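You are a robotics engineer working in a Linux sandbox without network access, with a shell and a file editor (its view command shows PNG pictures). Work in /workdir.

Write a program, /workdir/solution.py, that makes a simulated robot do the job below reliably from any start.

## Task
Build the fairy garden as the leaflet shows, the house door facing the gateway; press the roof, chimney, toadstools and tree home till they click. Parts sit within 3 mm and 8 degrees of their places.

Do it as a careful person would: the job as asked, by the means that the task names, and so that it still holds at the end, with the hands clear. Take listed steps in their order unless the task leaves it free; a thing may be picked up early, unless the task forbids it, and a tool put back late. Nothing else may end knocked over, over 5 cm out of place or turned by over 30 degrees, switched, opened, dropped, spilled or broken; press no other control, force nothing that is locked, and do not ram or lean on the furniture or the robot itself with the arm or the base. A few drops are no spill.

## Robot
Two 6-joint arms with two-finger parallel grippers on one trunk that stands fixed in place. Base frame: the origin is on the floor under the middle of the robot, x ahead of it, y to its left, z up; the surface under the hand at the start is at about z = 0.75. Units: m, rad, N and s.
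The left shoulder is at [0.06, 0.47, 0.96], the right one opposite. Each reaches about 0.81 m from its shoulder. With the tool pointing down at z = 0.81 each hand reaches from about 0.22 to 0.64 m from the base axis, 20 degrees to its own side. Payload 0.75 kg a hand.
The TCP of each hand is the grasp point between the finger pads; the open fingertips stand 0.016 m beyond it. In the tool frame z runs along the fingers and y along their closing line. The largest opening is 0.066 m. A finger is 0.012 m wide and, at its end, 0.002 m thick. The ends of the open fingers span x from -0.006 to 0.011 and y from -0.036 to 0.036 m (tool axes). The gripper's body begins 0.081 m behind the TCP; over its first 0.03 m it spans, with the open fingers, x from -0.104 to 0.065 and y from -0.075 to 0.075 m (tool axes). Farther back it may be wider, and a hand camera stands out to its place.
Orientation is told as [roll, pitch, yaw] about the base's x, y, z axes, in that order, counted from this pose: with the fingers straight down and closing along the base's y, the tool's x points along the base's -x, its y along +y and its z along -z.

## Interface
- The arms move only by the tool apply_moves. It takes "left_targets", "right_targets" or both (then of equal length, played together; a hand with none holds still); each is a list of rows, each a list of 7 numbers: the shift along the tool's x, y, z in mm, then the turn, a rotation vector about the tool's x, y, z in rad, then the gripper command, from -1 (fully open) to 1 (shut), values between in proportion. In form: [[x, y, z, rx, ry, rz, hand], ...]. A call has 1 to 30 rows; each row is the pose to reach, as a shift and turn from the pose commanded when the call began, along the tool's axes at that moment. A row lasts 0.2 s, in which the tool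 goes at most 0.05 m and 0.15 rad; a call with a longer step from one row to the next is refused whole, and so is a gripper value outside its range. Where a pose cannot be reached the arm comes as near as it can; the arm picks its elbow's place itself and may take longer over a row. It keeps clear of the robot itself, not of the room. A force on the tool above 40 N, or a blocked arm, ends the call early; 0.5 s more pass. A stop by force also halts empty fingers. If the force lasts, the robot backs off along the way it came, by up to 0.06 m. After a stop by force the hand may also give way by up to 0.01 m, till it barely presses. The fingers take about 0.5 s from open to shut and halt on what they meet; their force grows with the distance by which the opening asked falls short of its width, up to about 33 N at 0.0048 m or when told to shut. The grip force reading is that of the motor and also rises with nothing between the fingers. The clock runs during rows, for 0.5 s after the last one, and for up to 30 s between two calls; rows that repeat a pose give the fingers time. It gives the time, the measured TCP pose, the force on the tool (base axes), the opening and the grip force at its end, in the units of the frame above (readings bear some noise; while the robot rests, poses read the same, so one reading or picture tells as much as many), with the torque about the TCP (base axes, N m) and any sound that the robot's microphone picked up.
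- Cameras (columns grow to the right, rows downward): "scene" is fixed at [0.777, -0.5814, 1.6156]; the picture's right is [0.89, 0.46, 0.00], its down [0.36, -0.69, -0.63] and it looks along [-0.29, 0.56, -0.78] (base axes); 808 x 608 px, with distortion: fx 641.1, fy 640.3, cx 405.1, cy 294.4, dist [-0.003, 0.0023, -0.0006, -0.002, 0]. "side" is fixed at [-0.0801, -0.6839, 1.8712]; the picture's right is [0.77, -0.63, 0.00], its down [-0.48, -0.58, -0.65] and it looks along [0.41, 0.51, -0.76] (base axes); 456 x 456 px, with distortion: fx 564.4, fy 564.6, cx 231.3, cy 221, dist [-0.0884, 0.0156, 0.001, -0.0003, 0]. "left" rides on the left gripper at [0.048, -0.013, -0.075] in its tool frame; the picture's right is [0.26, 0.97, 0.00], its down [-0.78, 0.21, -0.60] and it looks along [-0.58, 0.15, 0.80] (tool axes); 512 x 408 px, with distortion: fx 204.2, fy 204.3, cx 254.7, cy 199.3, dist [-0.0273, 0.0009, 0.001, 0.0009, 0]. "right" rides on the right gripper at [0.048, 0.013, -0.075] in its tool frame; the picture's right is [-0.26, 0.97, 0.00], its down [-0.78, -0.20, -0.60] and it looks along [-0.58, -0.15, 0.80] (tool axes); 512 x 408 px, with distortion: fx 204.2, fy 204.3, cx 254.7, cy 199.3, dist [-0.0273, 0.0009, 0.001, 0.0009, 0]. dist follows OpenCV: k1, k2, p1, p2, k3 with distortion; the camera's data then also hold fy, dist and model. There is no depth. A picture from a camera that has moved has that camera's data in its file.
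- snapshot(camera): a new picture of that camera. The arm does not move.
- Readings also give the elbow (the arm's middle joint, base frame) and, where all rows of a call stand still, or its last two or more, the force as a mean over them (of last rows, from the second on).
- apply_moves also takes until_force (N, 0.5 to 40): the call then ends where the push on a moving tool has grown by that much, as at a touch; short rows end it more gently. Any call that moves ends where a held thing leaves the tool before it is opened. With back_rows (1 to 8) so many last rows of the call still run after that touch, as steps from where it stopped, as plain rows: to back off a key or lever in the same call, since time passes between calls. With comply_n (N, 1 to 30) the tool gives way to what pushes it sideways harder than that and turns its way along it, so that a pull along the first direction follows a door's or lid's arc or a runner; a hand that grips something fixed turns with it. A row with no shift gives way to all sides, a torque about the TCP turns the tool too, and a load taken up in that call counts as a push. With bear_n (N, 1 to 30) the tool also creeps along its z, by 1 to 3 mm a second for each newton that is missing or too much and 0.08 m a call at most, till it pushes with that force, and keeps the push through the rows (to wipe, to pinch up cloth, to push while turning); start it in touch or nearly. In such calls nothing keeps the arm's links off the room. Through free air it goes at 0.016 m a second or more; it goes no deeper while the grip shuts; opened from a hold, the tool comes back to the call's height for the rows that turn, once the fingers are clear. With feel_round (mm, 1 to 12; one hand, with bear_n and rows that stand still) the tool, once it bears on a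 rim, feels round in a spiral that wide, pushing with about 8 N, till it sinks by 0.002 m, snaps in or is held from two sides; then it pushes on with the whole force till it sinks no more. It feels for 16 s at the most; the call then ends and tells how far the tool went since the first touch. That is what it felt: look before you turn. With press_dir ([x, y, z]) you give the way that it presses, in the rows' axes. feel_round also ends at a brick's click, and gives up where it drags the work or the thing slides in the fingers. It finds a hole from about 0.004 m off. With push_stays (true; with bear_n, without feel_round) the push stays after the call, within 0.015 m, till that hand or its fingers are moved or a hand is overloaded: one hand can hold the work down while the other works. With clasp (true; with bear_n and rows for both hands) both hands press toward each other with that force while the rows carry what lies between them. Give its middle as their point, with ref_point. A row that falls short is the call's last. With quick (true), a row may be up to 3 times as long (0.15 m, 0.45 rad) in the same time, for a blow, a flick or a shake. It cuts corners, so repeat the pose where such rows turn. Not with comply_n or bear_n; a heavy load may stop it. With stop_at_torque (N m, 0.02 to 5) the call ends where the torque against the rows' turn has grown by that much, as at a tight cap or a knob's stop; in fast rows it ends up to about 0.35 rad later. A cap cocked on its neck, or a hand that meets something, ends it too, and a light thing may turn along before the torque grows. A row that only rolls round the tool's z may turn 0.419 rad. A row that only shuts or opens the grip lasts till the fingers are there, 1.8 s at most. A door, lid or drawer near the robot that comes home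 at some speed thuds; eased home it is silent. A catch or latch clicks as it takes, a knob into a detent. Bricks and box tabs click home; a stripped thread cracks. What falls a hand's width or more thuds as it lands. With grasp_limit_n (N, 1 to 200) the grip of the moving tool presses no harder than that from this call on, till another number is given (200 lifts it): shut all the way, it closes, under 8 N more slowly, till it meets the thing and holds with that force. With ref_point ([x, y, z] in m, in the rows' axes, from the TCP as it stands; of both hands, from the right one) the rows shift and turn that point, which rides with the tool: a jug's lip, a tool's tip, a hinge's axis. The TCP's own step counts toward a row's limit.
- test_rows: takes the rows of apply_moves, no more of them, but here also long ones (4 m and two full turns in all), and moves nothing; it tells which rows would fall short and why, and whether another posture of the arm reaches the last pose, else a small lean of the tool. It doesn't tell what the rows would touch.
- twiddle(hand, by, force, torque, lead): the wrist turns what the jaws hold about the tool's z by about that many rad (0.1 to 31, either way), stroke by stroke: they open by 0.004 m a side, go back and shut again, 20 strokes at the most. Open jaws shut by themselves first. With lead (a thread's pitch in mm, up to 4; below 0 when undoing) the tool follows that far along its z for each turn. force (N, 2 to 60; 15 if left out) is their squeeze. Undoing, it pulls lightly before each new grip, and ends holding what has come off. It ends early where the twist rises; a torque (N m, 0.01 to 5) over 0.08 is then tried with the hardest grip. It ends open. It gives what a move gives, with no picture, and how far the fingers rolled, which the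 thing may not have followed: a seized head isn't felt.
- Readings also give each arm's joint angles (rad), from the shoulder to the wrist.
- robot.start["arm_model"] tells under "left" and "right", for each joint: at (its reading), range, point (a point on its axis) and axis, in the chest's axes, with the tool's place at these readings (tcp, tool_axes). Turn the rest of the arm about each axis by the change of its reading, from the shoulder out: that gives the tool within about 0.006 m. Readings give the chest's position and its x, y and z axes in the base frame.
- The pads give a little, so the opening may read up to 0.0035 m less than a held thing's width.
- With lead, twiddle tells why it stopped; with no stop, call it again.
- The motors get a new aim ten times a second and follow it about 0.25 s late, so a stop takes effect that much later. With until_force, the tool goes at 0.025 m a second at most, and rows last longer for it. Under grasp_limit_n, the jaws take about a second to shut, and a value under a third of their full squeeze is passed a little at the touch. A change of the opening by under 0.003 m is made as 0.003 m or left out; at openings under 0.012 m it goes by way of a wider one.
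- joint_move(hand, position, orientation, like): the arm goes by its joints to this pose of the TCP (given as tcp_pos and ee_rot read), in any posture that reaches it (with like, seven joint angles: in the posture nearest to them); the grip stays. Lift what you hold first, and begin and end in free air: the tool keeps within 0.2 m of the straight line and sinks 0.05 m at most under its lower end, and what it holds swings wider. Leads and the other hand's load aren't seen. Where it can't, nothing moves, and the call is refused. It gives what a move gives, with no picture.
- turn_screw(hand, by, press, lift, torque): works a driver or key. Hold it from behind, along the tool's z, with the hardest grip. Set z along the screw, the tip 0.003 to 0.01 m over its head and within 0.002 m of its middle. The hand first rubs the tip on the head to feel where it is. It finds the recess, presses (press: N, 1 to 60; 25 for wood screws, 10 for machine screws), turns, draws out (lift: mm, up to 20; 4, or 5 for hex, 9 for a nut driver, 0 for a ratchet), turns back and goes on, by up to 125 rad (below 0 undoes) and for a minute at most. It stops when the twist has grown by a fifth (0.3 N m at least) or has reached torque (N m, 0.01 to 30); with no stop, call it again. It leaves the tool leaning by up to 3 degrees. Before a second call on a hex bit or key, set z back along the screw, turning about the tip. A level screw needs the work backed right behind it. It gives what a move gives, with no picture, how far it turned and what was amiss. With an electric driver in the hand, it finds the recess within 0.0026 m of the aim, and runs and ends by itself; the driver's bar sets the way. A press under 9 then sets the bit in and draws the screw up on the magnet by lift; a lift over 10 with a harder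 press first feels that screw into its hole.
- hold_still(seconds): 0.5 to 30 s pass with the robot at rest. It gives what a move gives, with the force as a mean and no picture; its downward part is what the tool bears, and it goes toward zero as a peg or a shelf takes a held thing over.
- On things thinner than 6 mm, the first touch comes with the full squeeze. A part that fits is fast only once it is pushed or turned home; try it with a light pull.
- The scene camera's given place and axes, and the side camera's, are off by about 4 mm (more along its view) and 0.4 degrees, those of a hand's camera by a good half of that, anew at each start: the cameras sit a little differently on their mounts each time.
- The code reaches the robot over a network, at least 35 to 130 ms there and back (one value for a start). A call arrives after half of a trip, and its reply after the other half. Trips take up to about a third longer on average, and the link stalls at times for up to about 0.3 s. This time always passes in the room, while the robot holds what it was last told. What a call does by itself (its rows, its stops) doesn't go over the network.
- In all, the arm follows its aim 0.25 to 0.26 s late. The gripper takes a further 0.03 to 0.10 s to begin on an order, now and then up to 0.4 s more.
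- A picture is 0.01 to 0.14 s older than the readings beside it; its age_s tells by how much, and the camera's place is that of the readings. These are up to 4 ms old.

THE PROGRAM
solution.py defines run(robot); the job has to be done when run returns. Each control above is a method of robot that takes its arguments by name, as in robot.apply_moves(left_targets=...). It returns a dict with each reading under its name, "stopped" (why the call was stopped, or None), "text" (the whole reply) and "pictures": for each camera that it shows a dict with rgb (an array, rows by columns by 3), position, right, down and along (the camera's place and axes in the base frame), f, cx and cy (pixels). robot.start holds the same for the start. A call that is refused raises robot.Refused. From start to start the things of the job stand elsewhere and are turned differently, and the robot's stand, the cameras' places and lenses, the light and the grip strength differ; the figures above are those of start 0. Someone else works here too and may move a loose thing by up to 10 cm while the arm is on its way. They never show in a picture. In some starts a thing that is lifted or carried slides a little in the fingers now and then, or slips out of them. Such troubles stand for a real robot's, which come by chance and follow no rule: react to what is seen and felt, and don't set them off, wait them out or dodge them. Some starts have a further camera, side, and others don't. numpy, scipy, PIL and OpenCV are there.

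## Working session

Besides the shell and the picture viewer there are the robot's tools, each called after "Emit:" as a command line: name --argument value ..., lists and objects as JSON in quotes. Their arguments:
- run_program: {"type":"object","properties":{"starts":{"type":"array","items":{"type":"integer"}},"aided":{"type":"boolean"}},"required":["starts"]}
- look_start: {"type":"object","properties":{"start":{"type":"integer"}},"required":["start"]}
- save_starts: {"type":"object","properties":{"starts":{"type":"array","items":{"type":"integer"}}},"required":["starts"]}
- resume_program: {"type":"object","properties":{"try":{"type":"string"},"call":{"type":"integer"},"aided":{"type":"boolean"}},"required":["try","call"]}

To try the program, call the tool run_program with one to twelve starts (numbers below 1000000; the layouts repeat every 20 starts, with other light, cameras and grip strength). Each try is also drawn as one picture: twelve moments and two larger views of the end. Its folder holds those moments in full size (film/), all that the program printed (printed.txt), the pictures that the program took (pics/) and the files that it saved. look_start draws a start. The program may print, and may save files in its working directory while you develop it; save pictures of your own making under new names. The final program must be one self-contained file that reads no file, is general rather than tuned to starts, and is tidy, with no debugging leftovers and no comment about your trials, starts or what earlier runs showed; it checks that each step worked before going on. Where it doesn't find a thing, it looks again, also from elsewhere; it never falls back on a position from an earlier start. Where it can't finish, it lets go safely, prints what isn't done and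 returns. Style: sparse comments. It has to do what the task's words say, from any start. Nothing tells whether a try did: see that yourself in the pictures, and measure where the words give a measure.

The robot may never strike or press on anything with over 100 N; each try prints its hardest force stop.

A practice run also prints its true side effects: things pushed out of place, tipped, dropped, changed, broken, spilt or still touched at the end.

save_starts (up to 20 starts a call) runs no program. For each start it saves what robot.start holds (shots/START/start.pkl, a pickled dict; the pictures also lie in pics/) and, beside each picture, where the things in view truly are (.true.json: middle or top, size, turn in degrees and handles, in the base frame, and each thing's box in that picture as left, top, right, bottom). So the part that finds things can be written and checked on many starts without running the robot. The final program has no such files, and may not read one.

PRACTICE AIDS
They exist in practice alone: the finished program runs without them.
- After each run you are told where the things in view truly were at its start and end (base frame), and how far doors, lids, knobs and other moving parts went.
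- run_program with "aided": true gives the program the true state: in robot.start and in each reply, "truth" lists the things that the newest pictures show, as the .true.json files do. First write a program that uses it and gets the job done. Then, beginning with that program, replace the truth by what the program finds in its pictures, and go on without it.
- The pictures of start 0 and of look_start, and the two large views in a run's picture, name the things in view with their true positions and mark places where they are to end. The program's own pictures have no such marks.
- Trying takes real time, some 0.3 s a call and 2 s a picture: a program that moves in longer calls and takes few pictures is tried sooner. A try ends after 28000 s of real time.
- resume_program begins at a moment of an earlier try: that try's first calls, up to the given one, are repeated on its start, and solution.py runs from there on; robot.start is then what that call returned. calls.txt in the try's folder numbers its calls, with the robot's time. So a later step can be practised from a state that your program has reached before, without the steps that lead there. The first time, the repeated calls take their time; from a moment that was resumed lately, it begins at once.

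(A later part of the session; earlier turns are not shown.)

```bash
cd /workdir && wc -l src/*.py && cat src/d_kit.py
```

```text
   137 src/a_base.py
   107 src/b_shape.py
   199 src/c_view.py
   229 src/d_kit.py
   208 src/e_arm.py
   171 src/f_room.py
   214 src/g_find.py
   145 src/h_job.py
   342 src/i_scout.py
   415 src/j_build.py
  2167 total


# ---------------------------------------------------------------- the gripper (mm, tool axes)

TIP, PAD, OPEN = 15 * MM, 2.5 * MM, 66 * MM
# sections of a finger, with y counted from its pad
FINGER_CUTS = [((-3, 8.5), (0.3, 2), 15), ((-9.5, 13), (1.8, 14.5), -10), ((-21, 26), (3.6, 26), -48), ((-22, 26), (4, 29), -72)]
BODY_BOXES = [((-30, 28), (-75, 75), (-102, -72)), ((28, 63), (-24, 24), (-100, -72)), ((-116, -60), (-25, 25), (-137, -93)),
              ((-60, -30), (-20, 20), (-135, -108)), ((-32, 32), (-32, 32), (-215, -100))]
FINGER = Shape([np.vstack([box(xs, ys, [z]) for xs, ys, z in FINGER_CUTS])], plain=False, extra=[np.zeros((0, 17))])
BODY = Shape([box(*sides) for sides in BODY_BOXES])
PLATE = Shape([box((-200, 180), (-650, 650), (750, 830))]), np.eye(4)


def gripper_points():
    """Points over the gripper, the body's with some slack, and which way each moves as the fingers open."""
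    finger = np.vstack([slab(*FINGER_CUTS[k:k + 2], step) for k, step in enumerate((7, 14, 22))])
    roomy = [np.add(sides, (-3, 3)) for sides in BODY_BOXES]
    body = np.vstack([slab((xs, ys, zs[0]), (xs, ys, zs[1]), 22) for xs, ys, zs in roomy])
    sides = np.repeat([0.5, -0.5, 0], [len(finger), len(finger), len(body)])
    return np.vstack([finger, finger * (1, -1, 1), body]) * MM, np.outer(sides, Y)


SKIN, SKIN_SIDE = gripper_points()


def skin(opening):
    return SKIN + SKIN_SIDE * np.asarray(opening)[..., None, None]


# ---------------------------------------------------------------- the kit (mm; the saucer's frame is on the table)

LAWN, CHAMFER = 30, 1.5
PEG_HOLES = {"tall stalk": (42, 70), "short stalk": (82, 32), "tree": (-86, 12)}
SOCKETS = {"house": polygon(32.6, 32, (-25, 58)), "round stone": polygon(12.6, 20, (-25, 2)),
           "square stone": polygon(16.45, 4, (-22, -34), np.pi / 4), "flower pot": polygon(11.75, 20, (45, -27)),
           "three-sided stone": polygon(17.7, 3, (0, -66), np.pi / 2)}
FENCE_PLACES = [frame(about(Z, a + np.pi / 2), about(Z, a) @ X * 101 * MM) for a in np.radians([-48, -13, -138])]
GATE_PLACE = frame(pos=(2 * MM, -97 * MM, 0))


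def hole_marks(centre, radius, top):
    return np.vstack([marks(polygon(radius, 12, centre), top - CHAMFER, DARK, -1, 1),
                      marks(polygon(radius + CHAMFER, 12, centre), top, DARK, 1, -1)])


def saucer_shape():
    posts = [place(pose, np.outer((-half, half), X * MM))[:, :2] / MM
             for pose, half in [*product(FENCE_PLACES, [18]), (GATE_PLACE, 25)]]
    rim = [box((120, 126), (-17, 17), [35]) @ rot for rot in about(Z, np.arange(24) * np.pi / 12)]
    return Shape([lathe((104, 0), (126, 24), (126, LAWN - 2))], plain=False, solids=[lathe((125, LAWN)), *rim], extra=[
        *(hole_marks(centre, 3.8, LAWN) for centre in PEG_HOLES.values()),
        *(hole_marks(centre, 2.85, LAWN) for centre in np.vstack(posts)),
        *(marks(outline, LAWN - CHAMFER, DARK, -1, -0.3) for outline in SOCKETS.values()),
        marks(polygon(120, 96), LAWN, GREEN, -1, 0), marks(polygon(119.6, 96), 34.4, GREEN, 1, 0)])


def house_wall(degrees, z):
    """Points on the house's wall, counted round from the door, and the wall's normals."""
    out = about(Z, np.radians(degrees)) @ -Y
    return out * np.interp(z, (14.7, 52), (27.8, 19.8))[:, None] + np.outer(z, Z), out + 0.2 * Z


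def house_shape():
    door = np.array([(-19, 15), (19, 15), (19, 37), (16, 40), (8, 41), (-8, 41), (-16, 40), (-19, 37)])
    windows = [polygon(1, 10) * (13.5, 5.5) + (side * 62.5, 34) for side in (-1, 1)]
    return Shape([lathe((32, 0), (32, 11.5), (31, 14.6), sides=32), lathe((27.8, 14.6), (19.8, 52), (18.8, 54), sides=32)],
                 [marks(polygon(3.55, 14), 54, DARK), painted(*house_wall(*door.T))[1:],
                  *(painted(*house_wall(*window.T)) for window in windows)])


def peg(radius, length, centre=(0, 0)):
    return lathe((radius - 0.9, 0), (radius, 1.3), (radius, length), sides=12, centre=centre)


def stalk_shape(top):
    return Shape([peg(3.4, 8.5), lathe((7.4, 8.5), (7.4, top)), lathe((2.4, top), (2.4, top + 4.5), (1.6, top + 5.7), sides=12)])


def fence_shape():
    pickets = [np.vstack([box((x - 3.9, x + 3.9), (-2.25, 2.25), (7.5, 32.5)), box([x], (-2.25, 2.25), [36.3])])
               for x in (-20.4, -6.8, 6.8, 20.4)]
    return Shape([*pickets, *(box((-24.8, 24.8), (-2.9, 2.9), zs) for zs in ((7.5, 12), (25.5, 27.5))),
                  peg(2.4, 7.5, (-18, 0)), peg(2.4, 7.5, (18, 0))])


def gateway_shape():
    return Shape([box((-33.7, 33.7), (-3.9, 3.9), (58.8, 72)), peg(2.4, 8.3, (-25, 0)), peg(2.4, 8.3, (25, 0)),
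                  *(box((x - 3.9, x + 3.9), (-3.5, 3.5), (8.3, 58.8)) for x in (-25, 25))])


def pinch(height, width, bites, yaw=0.0, side=0.0, tilts=range(-125, 126, 5)):
    """Grasps that close level across an upright part: tool pose, width, bite."""
    centre = frame(about(Z, np.radians(yaw)), np.array([0, side, height]) * MM)
    return [(centre @ pointing(np.zeros(3), 0, np.radians(tilt)) @ frame(pos=(-PAD, 0, bite * MM - TIP)), width * MM, bite)
            for tilt, bite in product(tilts, bites)]


def lengthwise(length, bite):
    return [(frame(about(X, side * np.pi / 2), Z * length * MM / 2) @ tool, width, bite - 20)
            for side in (-1, 1) for tool, width, _ in pinch(0, length, [bite], tilts=[0])]


def round_about(height, width, bite):
    """Grasps from all sides of a ball."""
    return [(frame(about(X, np.radians(slope)), Z * height * MM) @ tool, width, bite - 20)
            for slope in (-50, -35, 0, 35, 50) for tool, width, _ in pinch(0, width, [bite], tilts=range(0, 360, 15))]


def tipped(tilt, spin=0):
    return about(X, np.radians(tilt)) @ about(Z, np.radians(spin))


def resting(shape, rot):
    return frame(rot, -np.r_[(rot @ shape.middle)[:2], (shape.corners @ rot[2]).min()])


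# colours as seen beside the table: log brightness, log red to green, log blue to green
GREY, BLUE, ROSE, CREAM, WHITE = (0.01, -0.1, 0.18), (-0.01, -0.3, 0.36), (0.1, 0.14, 0.21), (0.2, -0.06, 0.06), (0.03, -0.14, 0.24)
RED, ORANGE, BRICK, BROWN, WOOD = (-0.5, 0.73, 0.08), (-0.15, 0.2, -0.33), (-0.35, 0.39, -0.42), (-0.7, 0.25, -0.15), (-0.15, 0.17, -0.3)
GLOSSY_WOOD, BEIGE, GRASS = (0, 0.11, -0.16), (-0.2, 0.02, -0.18), (-0.4, -0.4, -0.39)
PINK, TEAL, YELLOW, LEAF = (-0.3, 0.4, 0.5), (-0.9, -0.6, 0.3), (-0.3, 0.1, -0.8), (-0.9, -0.25, -0.3)


class Kind:
    """A sort of part. Its grasps repeat turns times round its axis; if even, those turns leave it the same."""

    def __init__(self, shape, colours, rests, grasps=(), turns=24, even=True):
        self.shape, self.colours, self.even = shape, np.array(colours), even
        self.rests = [resting(shape, tipped(*np.atleast_1d(rest))) for rest in rests]
        self.turns = frame(about(Z, np.arange(turns) * 2 * np.pi / turns))
        self.round, self.offered = even and turns > 4, grasps
        self.steady = rests[0] == 0 and np.ptp(shape.corners[shape.corners[:, 2] == 0, 0]) > 0.015

    def period(self, pose):
        """The turn about the vertical after which the part looks the same; 0 if it always does."""
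        if abs(pose[2, 2]) < 0.99 or not self.even:
            return 2 * np.pi
        return 0 if self.round else 2 * np.pi / len(self.turns)

    @cached_property
    def postures(self):
        """Ways in which the part may lie when it leans on something."""
        spins = [0] if self.round else np.arange(0, 360 / len(self.turns) if self.even else 180, 45)
        return [resting(self.shape, tipped(tilt, spin)) for tilt, spin in product(range(0, 181, 18), spins)]

    @cached_property
    def grasps(self):
        """Tool poses (turn, variant), widths, and costs; none that would press another spot of the part."""
        def fits(tool, width, _):
            points = place(tool, skin(width + 4 * MM))
            return np.all(self.shape.depth(points[norm(points - self.shape.middle) < self.shape.radius]) < 0)

        tools, widths, bites = map(np.array, zip(*(grasp for grasp in self.offered if fits(*grasp))))
        return self.turns[:, None] @ tools, widths, 0.08 * (bites.max() - bites)


def stone(outline, colour, spin, grasps, turns):
    shape = Shape([np.vstack([level(outline, 0), level(outline, 16), level(outline * 0.92, 17)])])
    return Kind(shape, [colour], [0, (90, spin)], grasps, turns)


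def rack_shape(*standing):
    holes = [marks(polygon(radius, 12, (x, -45)), 20, DARK) for x, radius in ((-95, 2.9), (-45, 3.8), (5, 3.8), (75, 3.8))]
    return Shape([box((-115, 115), (-85, 85), (0, 20)), *standing], holes)


SAUCER = saucer_shape()
ROUND_STONE = stone(polygon(12, 24), GREY, 0, pinch(13, 24, (2, 4)), 24)
SQUARE_STONE = stone(polygon(15.5, 4, phase=np.pi / 4), BLUE, 0, pinch(13, 22, (2, 4)), 4)
THREE_STONE = stone(polygon(16.4, 3, phase=np.pi / 2), ROSE, 0,
                    pinch(13, 24.6, (2, 4), 0, 4.1) + pinch(13, 24.6, (2, 4), 180, 4.1), 3)
HOUSE = Kind(house_shape(), [CREAM, WHITE, TEAL, BEIGE], [0], pinch(40, 46, (6,)), 36, even=False)
ROOF = Kind(Shape([peg(3.4, 7), lathe((28.7, 7), (29, 15.6), (8, 36.7), sides=28)], [marks(polygon(3, 12), 36.7, DARK)]),
            [RED], [0, 15], pinch(11.5, 58, (4, 6)))
CHIMNEY = Kind(Shape([peg(2.4, 7.8), lathe((5.9, 7.8), (5.9, 21.7)), lathe((7.4, 21.7), (7.4, 26.7))]),
               [BRICK], [84, 180], pinch(24, 14.8, (3, 5)) + lengthwise(26.7, 4))
TALL_STALK, SHORT_STALK = (
    Kind(stalk_shape(top), [CREAM], [90], pinch(top - 8, 14.8, (3, 5)) + pinch(top * 0.6, 14.8, (3, 5)) + lengthwise(top + 5.7, 4.5))
    for top in (48.8, 30.8))
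STALKS = TALL_STALK, SHORT_STALK
RED_CAP = Kind(Shape([lathe((19.8, 0), (20, 7), (17, 13.2), (10.7, 17.6), (3, 20), sides=24)]),
               [RED], [0, 180], pinch(4, 40, (2, 3)))
ORANGE_CAP = Kind(Shape([lathe((14.8, 0), (14.8, 6.8), (12.3, 11), (8.1, 14.8), (2.3, 16.2))]),
                  [ORANGE], [0, 180], pinch(4, 29.6, (2, 3)))
POT = Kind(Shape([lathe((9.2, 0), (14.5, 20.8)), lathe((16, 20.8), (15.6, 27.2))]),
           [TEAL, YELLOW, LEAF], [0, 72], pinch(24, 32, (5, 8)))
TREE = Kind(Shape([peg(3.4, 8.5), lathe((6.4, 8.5), (5.7, 57)),
                   lathe(*((18.8 * np.sin(a), 73.2 - 18.2 * np.cos(a)) for a in np.linspace(0.3, np.pi - 0.3, 7)), sides=14)]),
            [PINK, BROWN], [80, 94], [grasp for height in (24, 32, 40) for grasp in pinch(height, 12, (4, 6))]
            + round_about(73.2, 37.6, 3))
FENCE = Kind(fence_shape(), [WHITE], [90], pinch(27, 5.6, (5, 8)) + pinch(22, 48.6, (-2.5, 0, 2), 90), 2)
GATEWAY = Kind(gateway_shape(), [BROWN], [90, -90], pinch(65, 7.8, (5, 8)) + pinch(36, 57.8, (-2, 0, 2.5), 90), 2, even=False)
BLOCK = Kind(Shape([box((-20, 20), (-20, 20), (0, 16))], [marks(polygon(3.8, 12), 16, DARK)]), [WOOD], [0], turns=4)
# under the roof, the block's corners reach as far out as the roof's rim
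PEDESTAL = Shape([box((-20, 20), (-20, 20), (0, 16))], solids=[box((-24.5, 24.5), (-24.5, 24.5), [24])])
LEAFLET = Shape([np.vstack([box((0, 135), (-210, 210), [0]), box([135], (-210, 210), [265])])],
                solids=[box((x, 200), (-215, 215), [2 * x + 40]) for x in range(-5, 135, 15)])
# where the fences and the gateway stand in the rack
RACKED = {name: frame(about(Z, -np.pi / 2), np.array([x, 40, 12]) * MM)
          for name, x in (("fence 1", -85), ("fence 2", -40), ("fence 3", 5), ("gateway", 50))}
RACK = rack_shape()
FULL_RACK = rack_shape(*(place(spot, piece) / MM for name, spot in RACKED.items()
                         for piece in (GATEWAY if name == "gateway" else FENCE).shape.pieces))


def seat(x, y, z, yaw=0.0):
    return frame(about(Z, yaw), np.array([x, y, z]) * MM)


def socket(name, yaw=0.0):
    return seat(*SOCKETS[name].mean(0), LAWN - 9, yaw)


# the leaflet's steps: name, kind, what it sits on, its place there, how deep it goes in (mm), whether it clicks
STEPS = [("round stone", ROUND_STONE, "saucer", socket("round stone"), 9, False),
         ("square stone", SQUARE_STONE, "saucer", socket("square stone"), 9, False),
         ("three-sided stone", THREE_STONE, "saucer", socket("three-sided stone"), 9, False),
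         ("house", HOUSE, "saucer", socket("house", np.radians(5)), 9, False),
         ("roof", ROOF, "house", seat(0, 0, 47), 7, True),
         ("chimney", CHIMNEY, "roof", seat(0, 0, 29), 7.8, True),
         ("tall stalk", TALL_STALK, "saucer", seat(*PEG_HOLES["tall stalk"], LAWN - 8.5), 8.5, True),
         ("short stalk", SHORT_STALK, "saucer", seat(*PEG_HOLES["short stalk"], LAWN - 8.5), 8.5, True),
         ("red cap", RED_CAP, "tall stalk", seat(0, 0, 48.8), 5.7, True),
         ("orange cap", ORANGE_CAP, "short stalk", seat(0, 0, 30.8), 5.7, True),
         ("flower pot", POT, "saucer", socket("flower pot"), 9, False),
         ("tree", TREE, "saucer", seat(*PEG_HOLES["tree"], LAWN - 8.5), 8.5, True),
         *((f"fence {k + 1}", FENCE, "saucer", spot @ seat(0, 0, LAWN - 7.5), 7.5, False) for k, spot in enumerate(FENCE_PLACES)),
         ("gateway", GATEWAY, "saucer", GATE_PLACE @ seat(0, 0, LAWN - 8.3), 8.3, False)]
```

```bash
cd /workdir && cat solution.py && cat dev/job.py dev/src.py dev/ed.py dev/sm.py && cat src/a_base.py
```

```text
import os; os.environ['OMP_NUM_THREADS']=os.environ['OPENBLAS_NUM_THREADS']='1'
import sys; sys.path.insert(0,'/workdir/dev')
from job import *
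def run(robot): main(robot,lambda B:(B.begin(),B.build()))
from rec import *
import src,traceback,copy,resource
G={'n':0,'fits':[],'views':{},'R':None,'f':None}
def fmt(a):
    if isinstance(a,np.ndarray): return '['+' '.join(f'{v:.1f}' for v in a.ravel())+']'
    return f'{a:.2f}' if isinstance(a,(float,np.floating)) else str(a).replace('np.float64','').replace('np.float32','')
def log(*a):
    R=G['R']
    print(f"{R.base+len(R.log):4d} p{G['n']:<3d}" if R else '',*map(fmt,a),file=G['f'] or sys.stdout,flush=True)
def looked(view): G['n']+=1; view.number=G['n']
def fitted(thing,views,start,fit):
    G['fits'].append((thing.name,[(getattr(v,'number',0),v.pose.copy()) for v in views],start.copy(),fit.pose,fit.score,fit.count,fit.surprise))
def report(B,part):
    R=G['R']
    if not R or not R.truth: return ''
    s=[t for t in R.truth if t['name']=='garden saucer']; c=[t for t in R.truth if t['name']==TRUE.get(part.name,'fence panel' if 'fence' in part.name else None)]
    if not s or not c: return ''
    mine=place(inverse(B.saucer.pose),part.middle)[0]; S=tpose(s[0])
    t=min(c,key=lambda t:norm(place(inverse(S),np.array(t['centre']))[0]-mine))
    return f"| true-est {fmt((place(inverse(S),np.array(t['centre']))[0]-mine)*1000)} yaw {(t['yaw']-s[0]['yaw']+180)%360-180:.0f} tilt {t['tilt']} z {(t['foot_top_z'][0]-TABLE)*1000:.1f}"
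class P(pickle.Pickler):
    def persistent_id(s,o):
        if o is G['R']: return 'R'
        return NAMES.get(id(o))
class U(pickle.Unpickler):
    def persistent_load(s,k): return G['R'] if k=='R' else eval(k,vars(src))
NAMES={}
for k,v in vars(src).items():
    if isinstance(v,(Kind,Shape)): NAMES[id(v)]=k
    if isinstance(v,Kind): NAMES[id(v.shape)]=k+'.shape'
def checkpoint(B,name):
    R=G['R']; n=R.base+len(R.log); log('=====',name,'clock',R.last.get('clock'),'cpu',round(time.process_time())); P(open(f'state_{n}.pkl','wb')).dump(B)
def restore(run,n):
    B=U(open(f'/workdir/runs/{run}/state_{n}.pkl','rb')).load()
    for k,v in dict(lost=False,upset=False,moored=B.saucer.middle).items(): B.__dict__.setdefault(k,v)
    B.__dict__.setdefault('overview',[])
    for t in B.things: t.__dict__.setdefault('askew',False); t.__dict__.setdefault('ends',0.0)
    return B
for k in ('log','looked','fitted','report','checkpoint'): setattr(src,k,globals()[k])
class Rec2(Rec):
    def __getattr__(s,name):
        def call(**k):
            r=getattr(s.r,name)(**k)
            if 'clock' in r: s.last=strip(r)
            s.learn(r); s.log.append(dict(name=name,k=k,r=strip(r)))
            if r.get('stopped'): log('STOP',r['stopped'])
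            for key in r:
                if key not in s.keys and not any(w in key for w in ('truth','joints allow','taken','mean force','stopped in','stops so far')): log('   #',key,r[key])
            return r
        return call
def main(robot,body,resume=None):
    cv2.setNumThreads(1); R=G['R']=Rec2(robot); G['f']=open('dev.txt','w')
    try:
        if resume:
            R.base=resume[1]; B=restore(*resume)
            for a in B.arms.values(): a.note(robot.start)
        else: B=Builder(R)
        body(B)
    except Exception: log('CRASH',traceback.format_exc()); print(traceback.format_exc()[-300:])
    finally:
        log('END clock',R.last.get('clock'),'cpu',round(time.process_time()),'MB',resource.getrusage(0).ru_maxrss//1024); R.dump(); pickle.dump(G['fits'],open('fits.pkl','wb'))
import glob,sys,pickle,os,time
def source(upto='z'): return ''.join(open(f).read() for f in sorted(glob.glob('/workdir/src/[a-z]_*.py')) if os.path.basename(f)[0]<=upto)
for _f in sorted(glob.glob('/workdir/src/[a-z]_*.py')): exec(compile(open(_f).read(),_f,'exec'))
np.set_printoptions(precision=2,suppress=True,linewidth=200)
def load(n): return pickle.load(open(f'/workdir/runs/{n}/log.pkl','rb'))
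def save(n,im,k=1):
    im=np.clip(im,0,255).astype(np.uint8)
    if k!=1: im=cv2.resize(im,None,fx=k,fy=k,interpolation=cv2.INTER_CUBIC)
    cv2.imwrite(f'/workdir/v/{n}.png',im[...,::-1])
def grid(ims,n):
    ims=list(ims)
    while len(ims)%n: ims.append(ims[0]*0)
    return np.vstack([np.hstack(ims[i:i+n]) for i in range(0,len(ims),n)])
def overlay(view,items,size=400,half=None,at=None,text='',others=(),flip=True,gain=True,dots=True):
    out=[view.outline(s,p,others,s.detail)[0] for s,p in items]; A=np.vstack(out) if out else np.zeros((0,2))
    if at is None: at=(A.min(0)+A.max(0))/2 if len(A) else np.array(view.image.shape[1::-1])/2
    if half is None: half=max(16,np.abs(A-at).max()*1.25) if len(A) else 250
    k=size/(2*half)*(-1 if flip else 1); M=np.array([[k,0,size/2-k*at[0]],[0,k,size/2-k*at[1]]])
    im=cv2.warpAffine(view.image,M,(size,size),flags=cv2.INTER_CUBIC)
    if gain: im=np.clip(im/np.percentile(im,99).clip(20),0,1)**0.8*255
    im=np.ascontiguousarray(np.clip(im,0,255).astype(np.uint8))
    for P,c in zip(out,[(0,255,255),(255,0,255),(255,255,0),(0,0,255)]*9):
        for p in (P@M[:,:2].T+M[:,2])*dots: cv2.circle(im,(int(p[0]*16),int(p[1]*16)),14,c,-1,16,4)
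    cv2.putText(im,text,(3,13),0,0.42,(0,0,0),3,16); cv2.putText(im,text,(3,13),0,0.42,(255,255,255),1,16)
    return im
def read_pose(r,h): return frame(Rotation.from_euler('xyz',r[h+'_ee_rot']).as_matrix()@DOWN,r[h+'_tcp_pos'])
import json
def picture(run,name):
    p=json.load(open(f'/workdir/runs/{run}/pics/{name}.json')); p['rgb']=cv2.imread(f'/workdir/runs/{run}/pics/{name}.png')[...,::-1]; return p
def pics(run): return sorted((os.path.basename(f)[:-4] for f in glob.glob(f'/workdir/runs/{run}/pics/*.png')),key=lambda n:int(n.split('_')[0]))
def shot(run,n): return picture(run,[k for k in pics(run) if k[:3]!='000'][n-1])
def plot(sets,xr,yr,title='',size=250,step=(5,5)):
    im=np.full((size,size,3),255,np.uint8); f=lambda x,y:(int((x-xr[0])/(xr[1]-xr[0])*size),int(size-(y-yr[0])/(yr[1]-yr[0])*size))
    for x in np.arange(np.ceil(xr[0]/step[0])*step[0],xr[1],step[0]): cv2.line(im,f(x,yr[0]),f(x,yr[1]),(120,)*3 if abs(x)<1e-9 else (220,)*3)
    for y in np.arange(np.ceil(yr[0]/step[1])*step[1],yr[1],step[1]): cv2.line(im,f(xr[0],y),f(xr[1],y),(120,)*3 if abs(y)<1e-9 else (220,)*3)
    for (xs,ys),c in zip(sets,[(220,0,0),(0,150,0),(0,0,255),(200,0,200),(0,0,0)]*3):
        for x,y in zip(xs,ys): cv2.circle(im,f(x,y),2,c,-1,16)
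    cv2.putText(im,title,(3,13),0,0.42,(0,0,0),1,16); cv2.rectangle(im,(0,0),(size-1,size-1),(0,0,0)); return im
def sub(f,a,b,n=1):
    f='/workdir/src/'+[g for g in __import__('os').listdir('/workdir/src') if g[0]==f][0] if len(f)==1 else f
    s=open(f).read(); assert s.count(a)==n,(f,a,s.count(a)); open(f,'w').write(s.replace(a,b))
def between(f,a,b,new):
    import os
    f='/workdir/src/'+[g for g in os.listdir('/workdir/src') if g[0]==f][0]
    s=open(f).read(); assert s.count(a)==1,(a,s.count(a)); i=s.index(a); j=s.index(b,i) if b else len(s); open(f,'w').write(s[:i]+new+s[j:])
# summary of runs: sm.py prefix
import sys,glob,re
for d in sorted(glob.glob(f'/workdir/runs/{sys.argv[1]}*')):
    L=open(d+'/dev.txt').read().split('\n'); out=[]; cur=None
    for l in L:
        t=l[10:].strip()
        if t.startswith('====='): cur=[t[6:t.index(' clock')].replace(' stone','').replace('three-sided','tri').replace('flower ',''),0,'']; out.append(cur)
        elif cur is None: cur=['begin',0,'']; out.append(cur)
        if t.startswith('in ['): cur[1]+=1
        if t.startswith('put '): cur[2]+='p'
        if t.startswith('again'): cur[2]+='a'
        if t.startswith('left False') and cur[0].split()[-1] in('roof','chimney','stalk','cap','tree'): cur[2]+='!'
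        if t.startswith('MISHAP'): cur[2]+=f' <{l[:4].strip()} {t[7:50]}>'
        if t.startswith('CRASH'): cur[2]+=' CRASH '+L[-3][:100]+L[-4][:100]
        if t.startswith('END'): cur[2]+=' | '+t[4:]
    print(d.split('/')[-1],', '.join(f'{a}{" "+str(n) if n!=1 else ""}{" "+s if s else ""}' for a,n,s in out if n!=1 or s))
"""Builds the fairy garden: finds the parts, pulls the saucer within reach and fits them in the leaflet's order."""
import re
from functools import cached_property
from itertools import product

import cv2
import numpy as np
from scipy.optimize import least_squares
from scipy.spatial import ConvexHull, cKDTree
from scipy.spatial.transform import Rotation

MM = 0.001
TABLE = 0.75
HANDS = ("left", "right")
X, Y, Z = np.eye(3)


# ---------------------------------------------------------------- poses

def frame(rot=None, pos=(0, 0, 0)):
    rot, pos = np.eye(3) if rot is None else rot, np.asarray(pos, float)
    out = np.zeros(np.broadcast_shapes(rot.shape[:-2], pos.shape[:-1]) + (4, 4))
    out[..., :3, :3], out[..., :3, 3], out[..., 3, 3] = rot, pos, 1
    return out


def about(axis, angle):
    cross = np.cross(np.eye(3), axis)
    angle = np.asarray(angle, float)[..., None, None]
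    return np.eye(3) + np.sin(angle) * cross + (1 - np.cos(angle)) * (cross @ cross)


def turn(vector):
    return Rotation.from_rotvec(vector).as_matrix()


def rotvec(rot):
    return Rotation.from_matrix(rot).as_rotvec()


def inverse(pose):
    rot = np.swapaxes(pose[..., :3, :3], -1, -2)
    return frame(rot, -(rot @ pose[..., :3, 3:])[..., 0])


def place(pose, points):
    return points @ np.swapaxes(pose[..., :3, :3], -1, -2) + pose[..., None, :3, 3]


def shifted(pose, by):
    return frame(pose[..., :3, :3], pose[..., :3, 3] + by)


def twisted(pose, twist):
    return frame(turn(twist[3:]) @ pose[:3, :3], pose[:3, 3] + twist[:3])


def gap(pose, other):
    return np.r_[other[:3, 3] - pose[:3, 3], rotvec(other[:3, :3] @ pose[:3, :3].T)]


def norm(vectors):
    return np.linalg.norm(vectors, axis=-1)


def unit(vectors):
    return vectors / np.maximum(norm(vectors), 1e-12)[..., None]


def heading(vector):
    return np.arctan2(vector[..., 1], vector[..., 0])


def wrap(angle):
    return (angle + np.pi) % (2 * np.pi) - np.pi


def spread(shift, turning, pivot=(0, 0, 0), axes=np.eye(3)):
    """Columns: the twists of one standard deviation along and about the axes, turning about the pivot."""
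    shifts, turns = axes * shift, axes * turning
    return np.block([[shifts, np.cross(pivot, turns.T).T], [np.zeros((3, 3)), turns]])


# ---------------------------------------------------------------- kinematics

UPPER, FORE, PALM, BEND = 0.30585, 0.3, 0.19974, 0.19595
SHOULDER = {"left": np.array([0.06, 0.47, 0.96]), "right": np.array([0.06, -0.47, 0.96])}
DOWN = np.diag([-1.0, 1, -1])
FLANGE = about(Y, np.pi / 2)


def links(hand, q):
    """Points on the six joint axes, those axes, and the tool's pose."""
    waist = about(Z, q[..., 0])
    elbow = SHOULDER[hand] + (waist @ about(Y, q[..., 1] + BEND))[..., 2] * UPPER
    fore = waist @ about(Y, q[..., 1] + q[..., 2] - np.pi / 2)
    wrist = elbow + fore[..., 0] * FORE
    rolled = fore @ about(X, q[..., 3])
    tool = rolled @ about(Y, q[..., 4]) @ about(X, q[..., 5]) @ FLANGE
    points = np.stack([SHOULDER[hand] + 0 * elbow] * 2 + [elbow] + [wrist] * 3, -2)
    axes = np.stack([waist[..., 2], waist[..., 1], waist[..., 1], fore[..., 0], rolled[..., 1], tool[..., 2]], -2)
    return points, axes, frame(tool, wrist + tool[..., 2] * PALM)


def forward(hand, q):
    return links(hand, q)[2]


def jacobian(hand, q):
    points, axes, tool = links(hand, q)
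    return np.hstack([np.cross(axes, tool[:3, 3] - points), axes]).T


def solve(hand, pose):
    """Joint angles with the elbow up and the wrist unflipped; NaN out of reach."""
    wrist = pose[..., :3, 3] - pose[..., :3, 2] * PALM - SHOULDER[hand]
    reach, waist = norm(wrist), heading(wrist)
    slope = np.arccos(wrist[..., 2] / reach)
    with np.errstate(invalid="ignore"):
        upper = slope - np.arccos((UPPER ** 2 + reach ** 2 - FORE ** 2) / (2 * UPPER * reach))
        fore = slope + np.arccos((FORE ** 2 + reach ** 2 - UPPER ** 2) / (2 * FORE * reach))
    rest = about(Y, np.pi / 2 - fore) @ about(Z, -waist) @ pose[..., :3, :3] @ FLANGE.T
    return np.stack([waist, upper - BEND, fore - upper + BEND, np.arctan2(rest[..., 1, 0], -rest[..., 2, 0]),
                     np.arccos(np.clip(rest[..., 0, 0], -1, 1)), np.arctan2(rest[..., 0, 1], rest[..., 0, 2])], -1)


def pointing(position, azimuth, tilt=0.0, roll=0.0):
    return frame(about(Z, azimuth) @ about(Y, -np.asarray(tilt)) @ DOWN @ about(Z, roll), position)


def weight_load(hand, q):
    """Gravity's torque on each joint, in units of its effect on the hand alone."""
    points, axes, tool = links(hand, q)
    palm = 0.9 * tool[..., :3, 2] - 0.15 * tool[..., :3, 0]
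    fore = palm + 3.5 * axes[..., 3, :]
    whole = fore + 5.5 * unit(points[..., 2, :] - points[..., 1, :])
    return np.sum(np.cross(np.stack([palm, whole, fore, palm, palm, palm], -2), -Z) * axes, -1)
```

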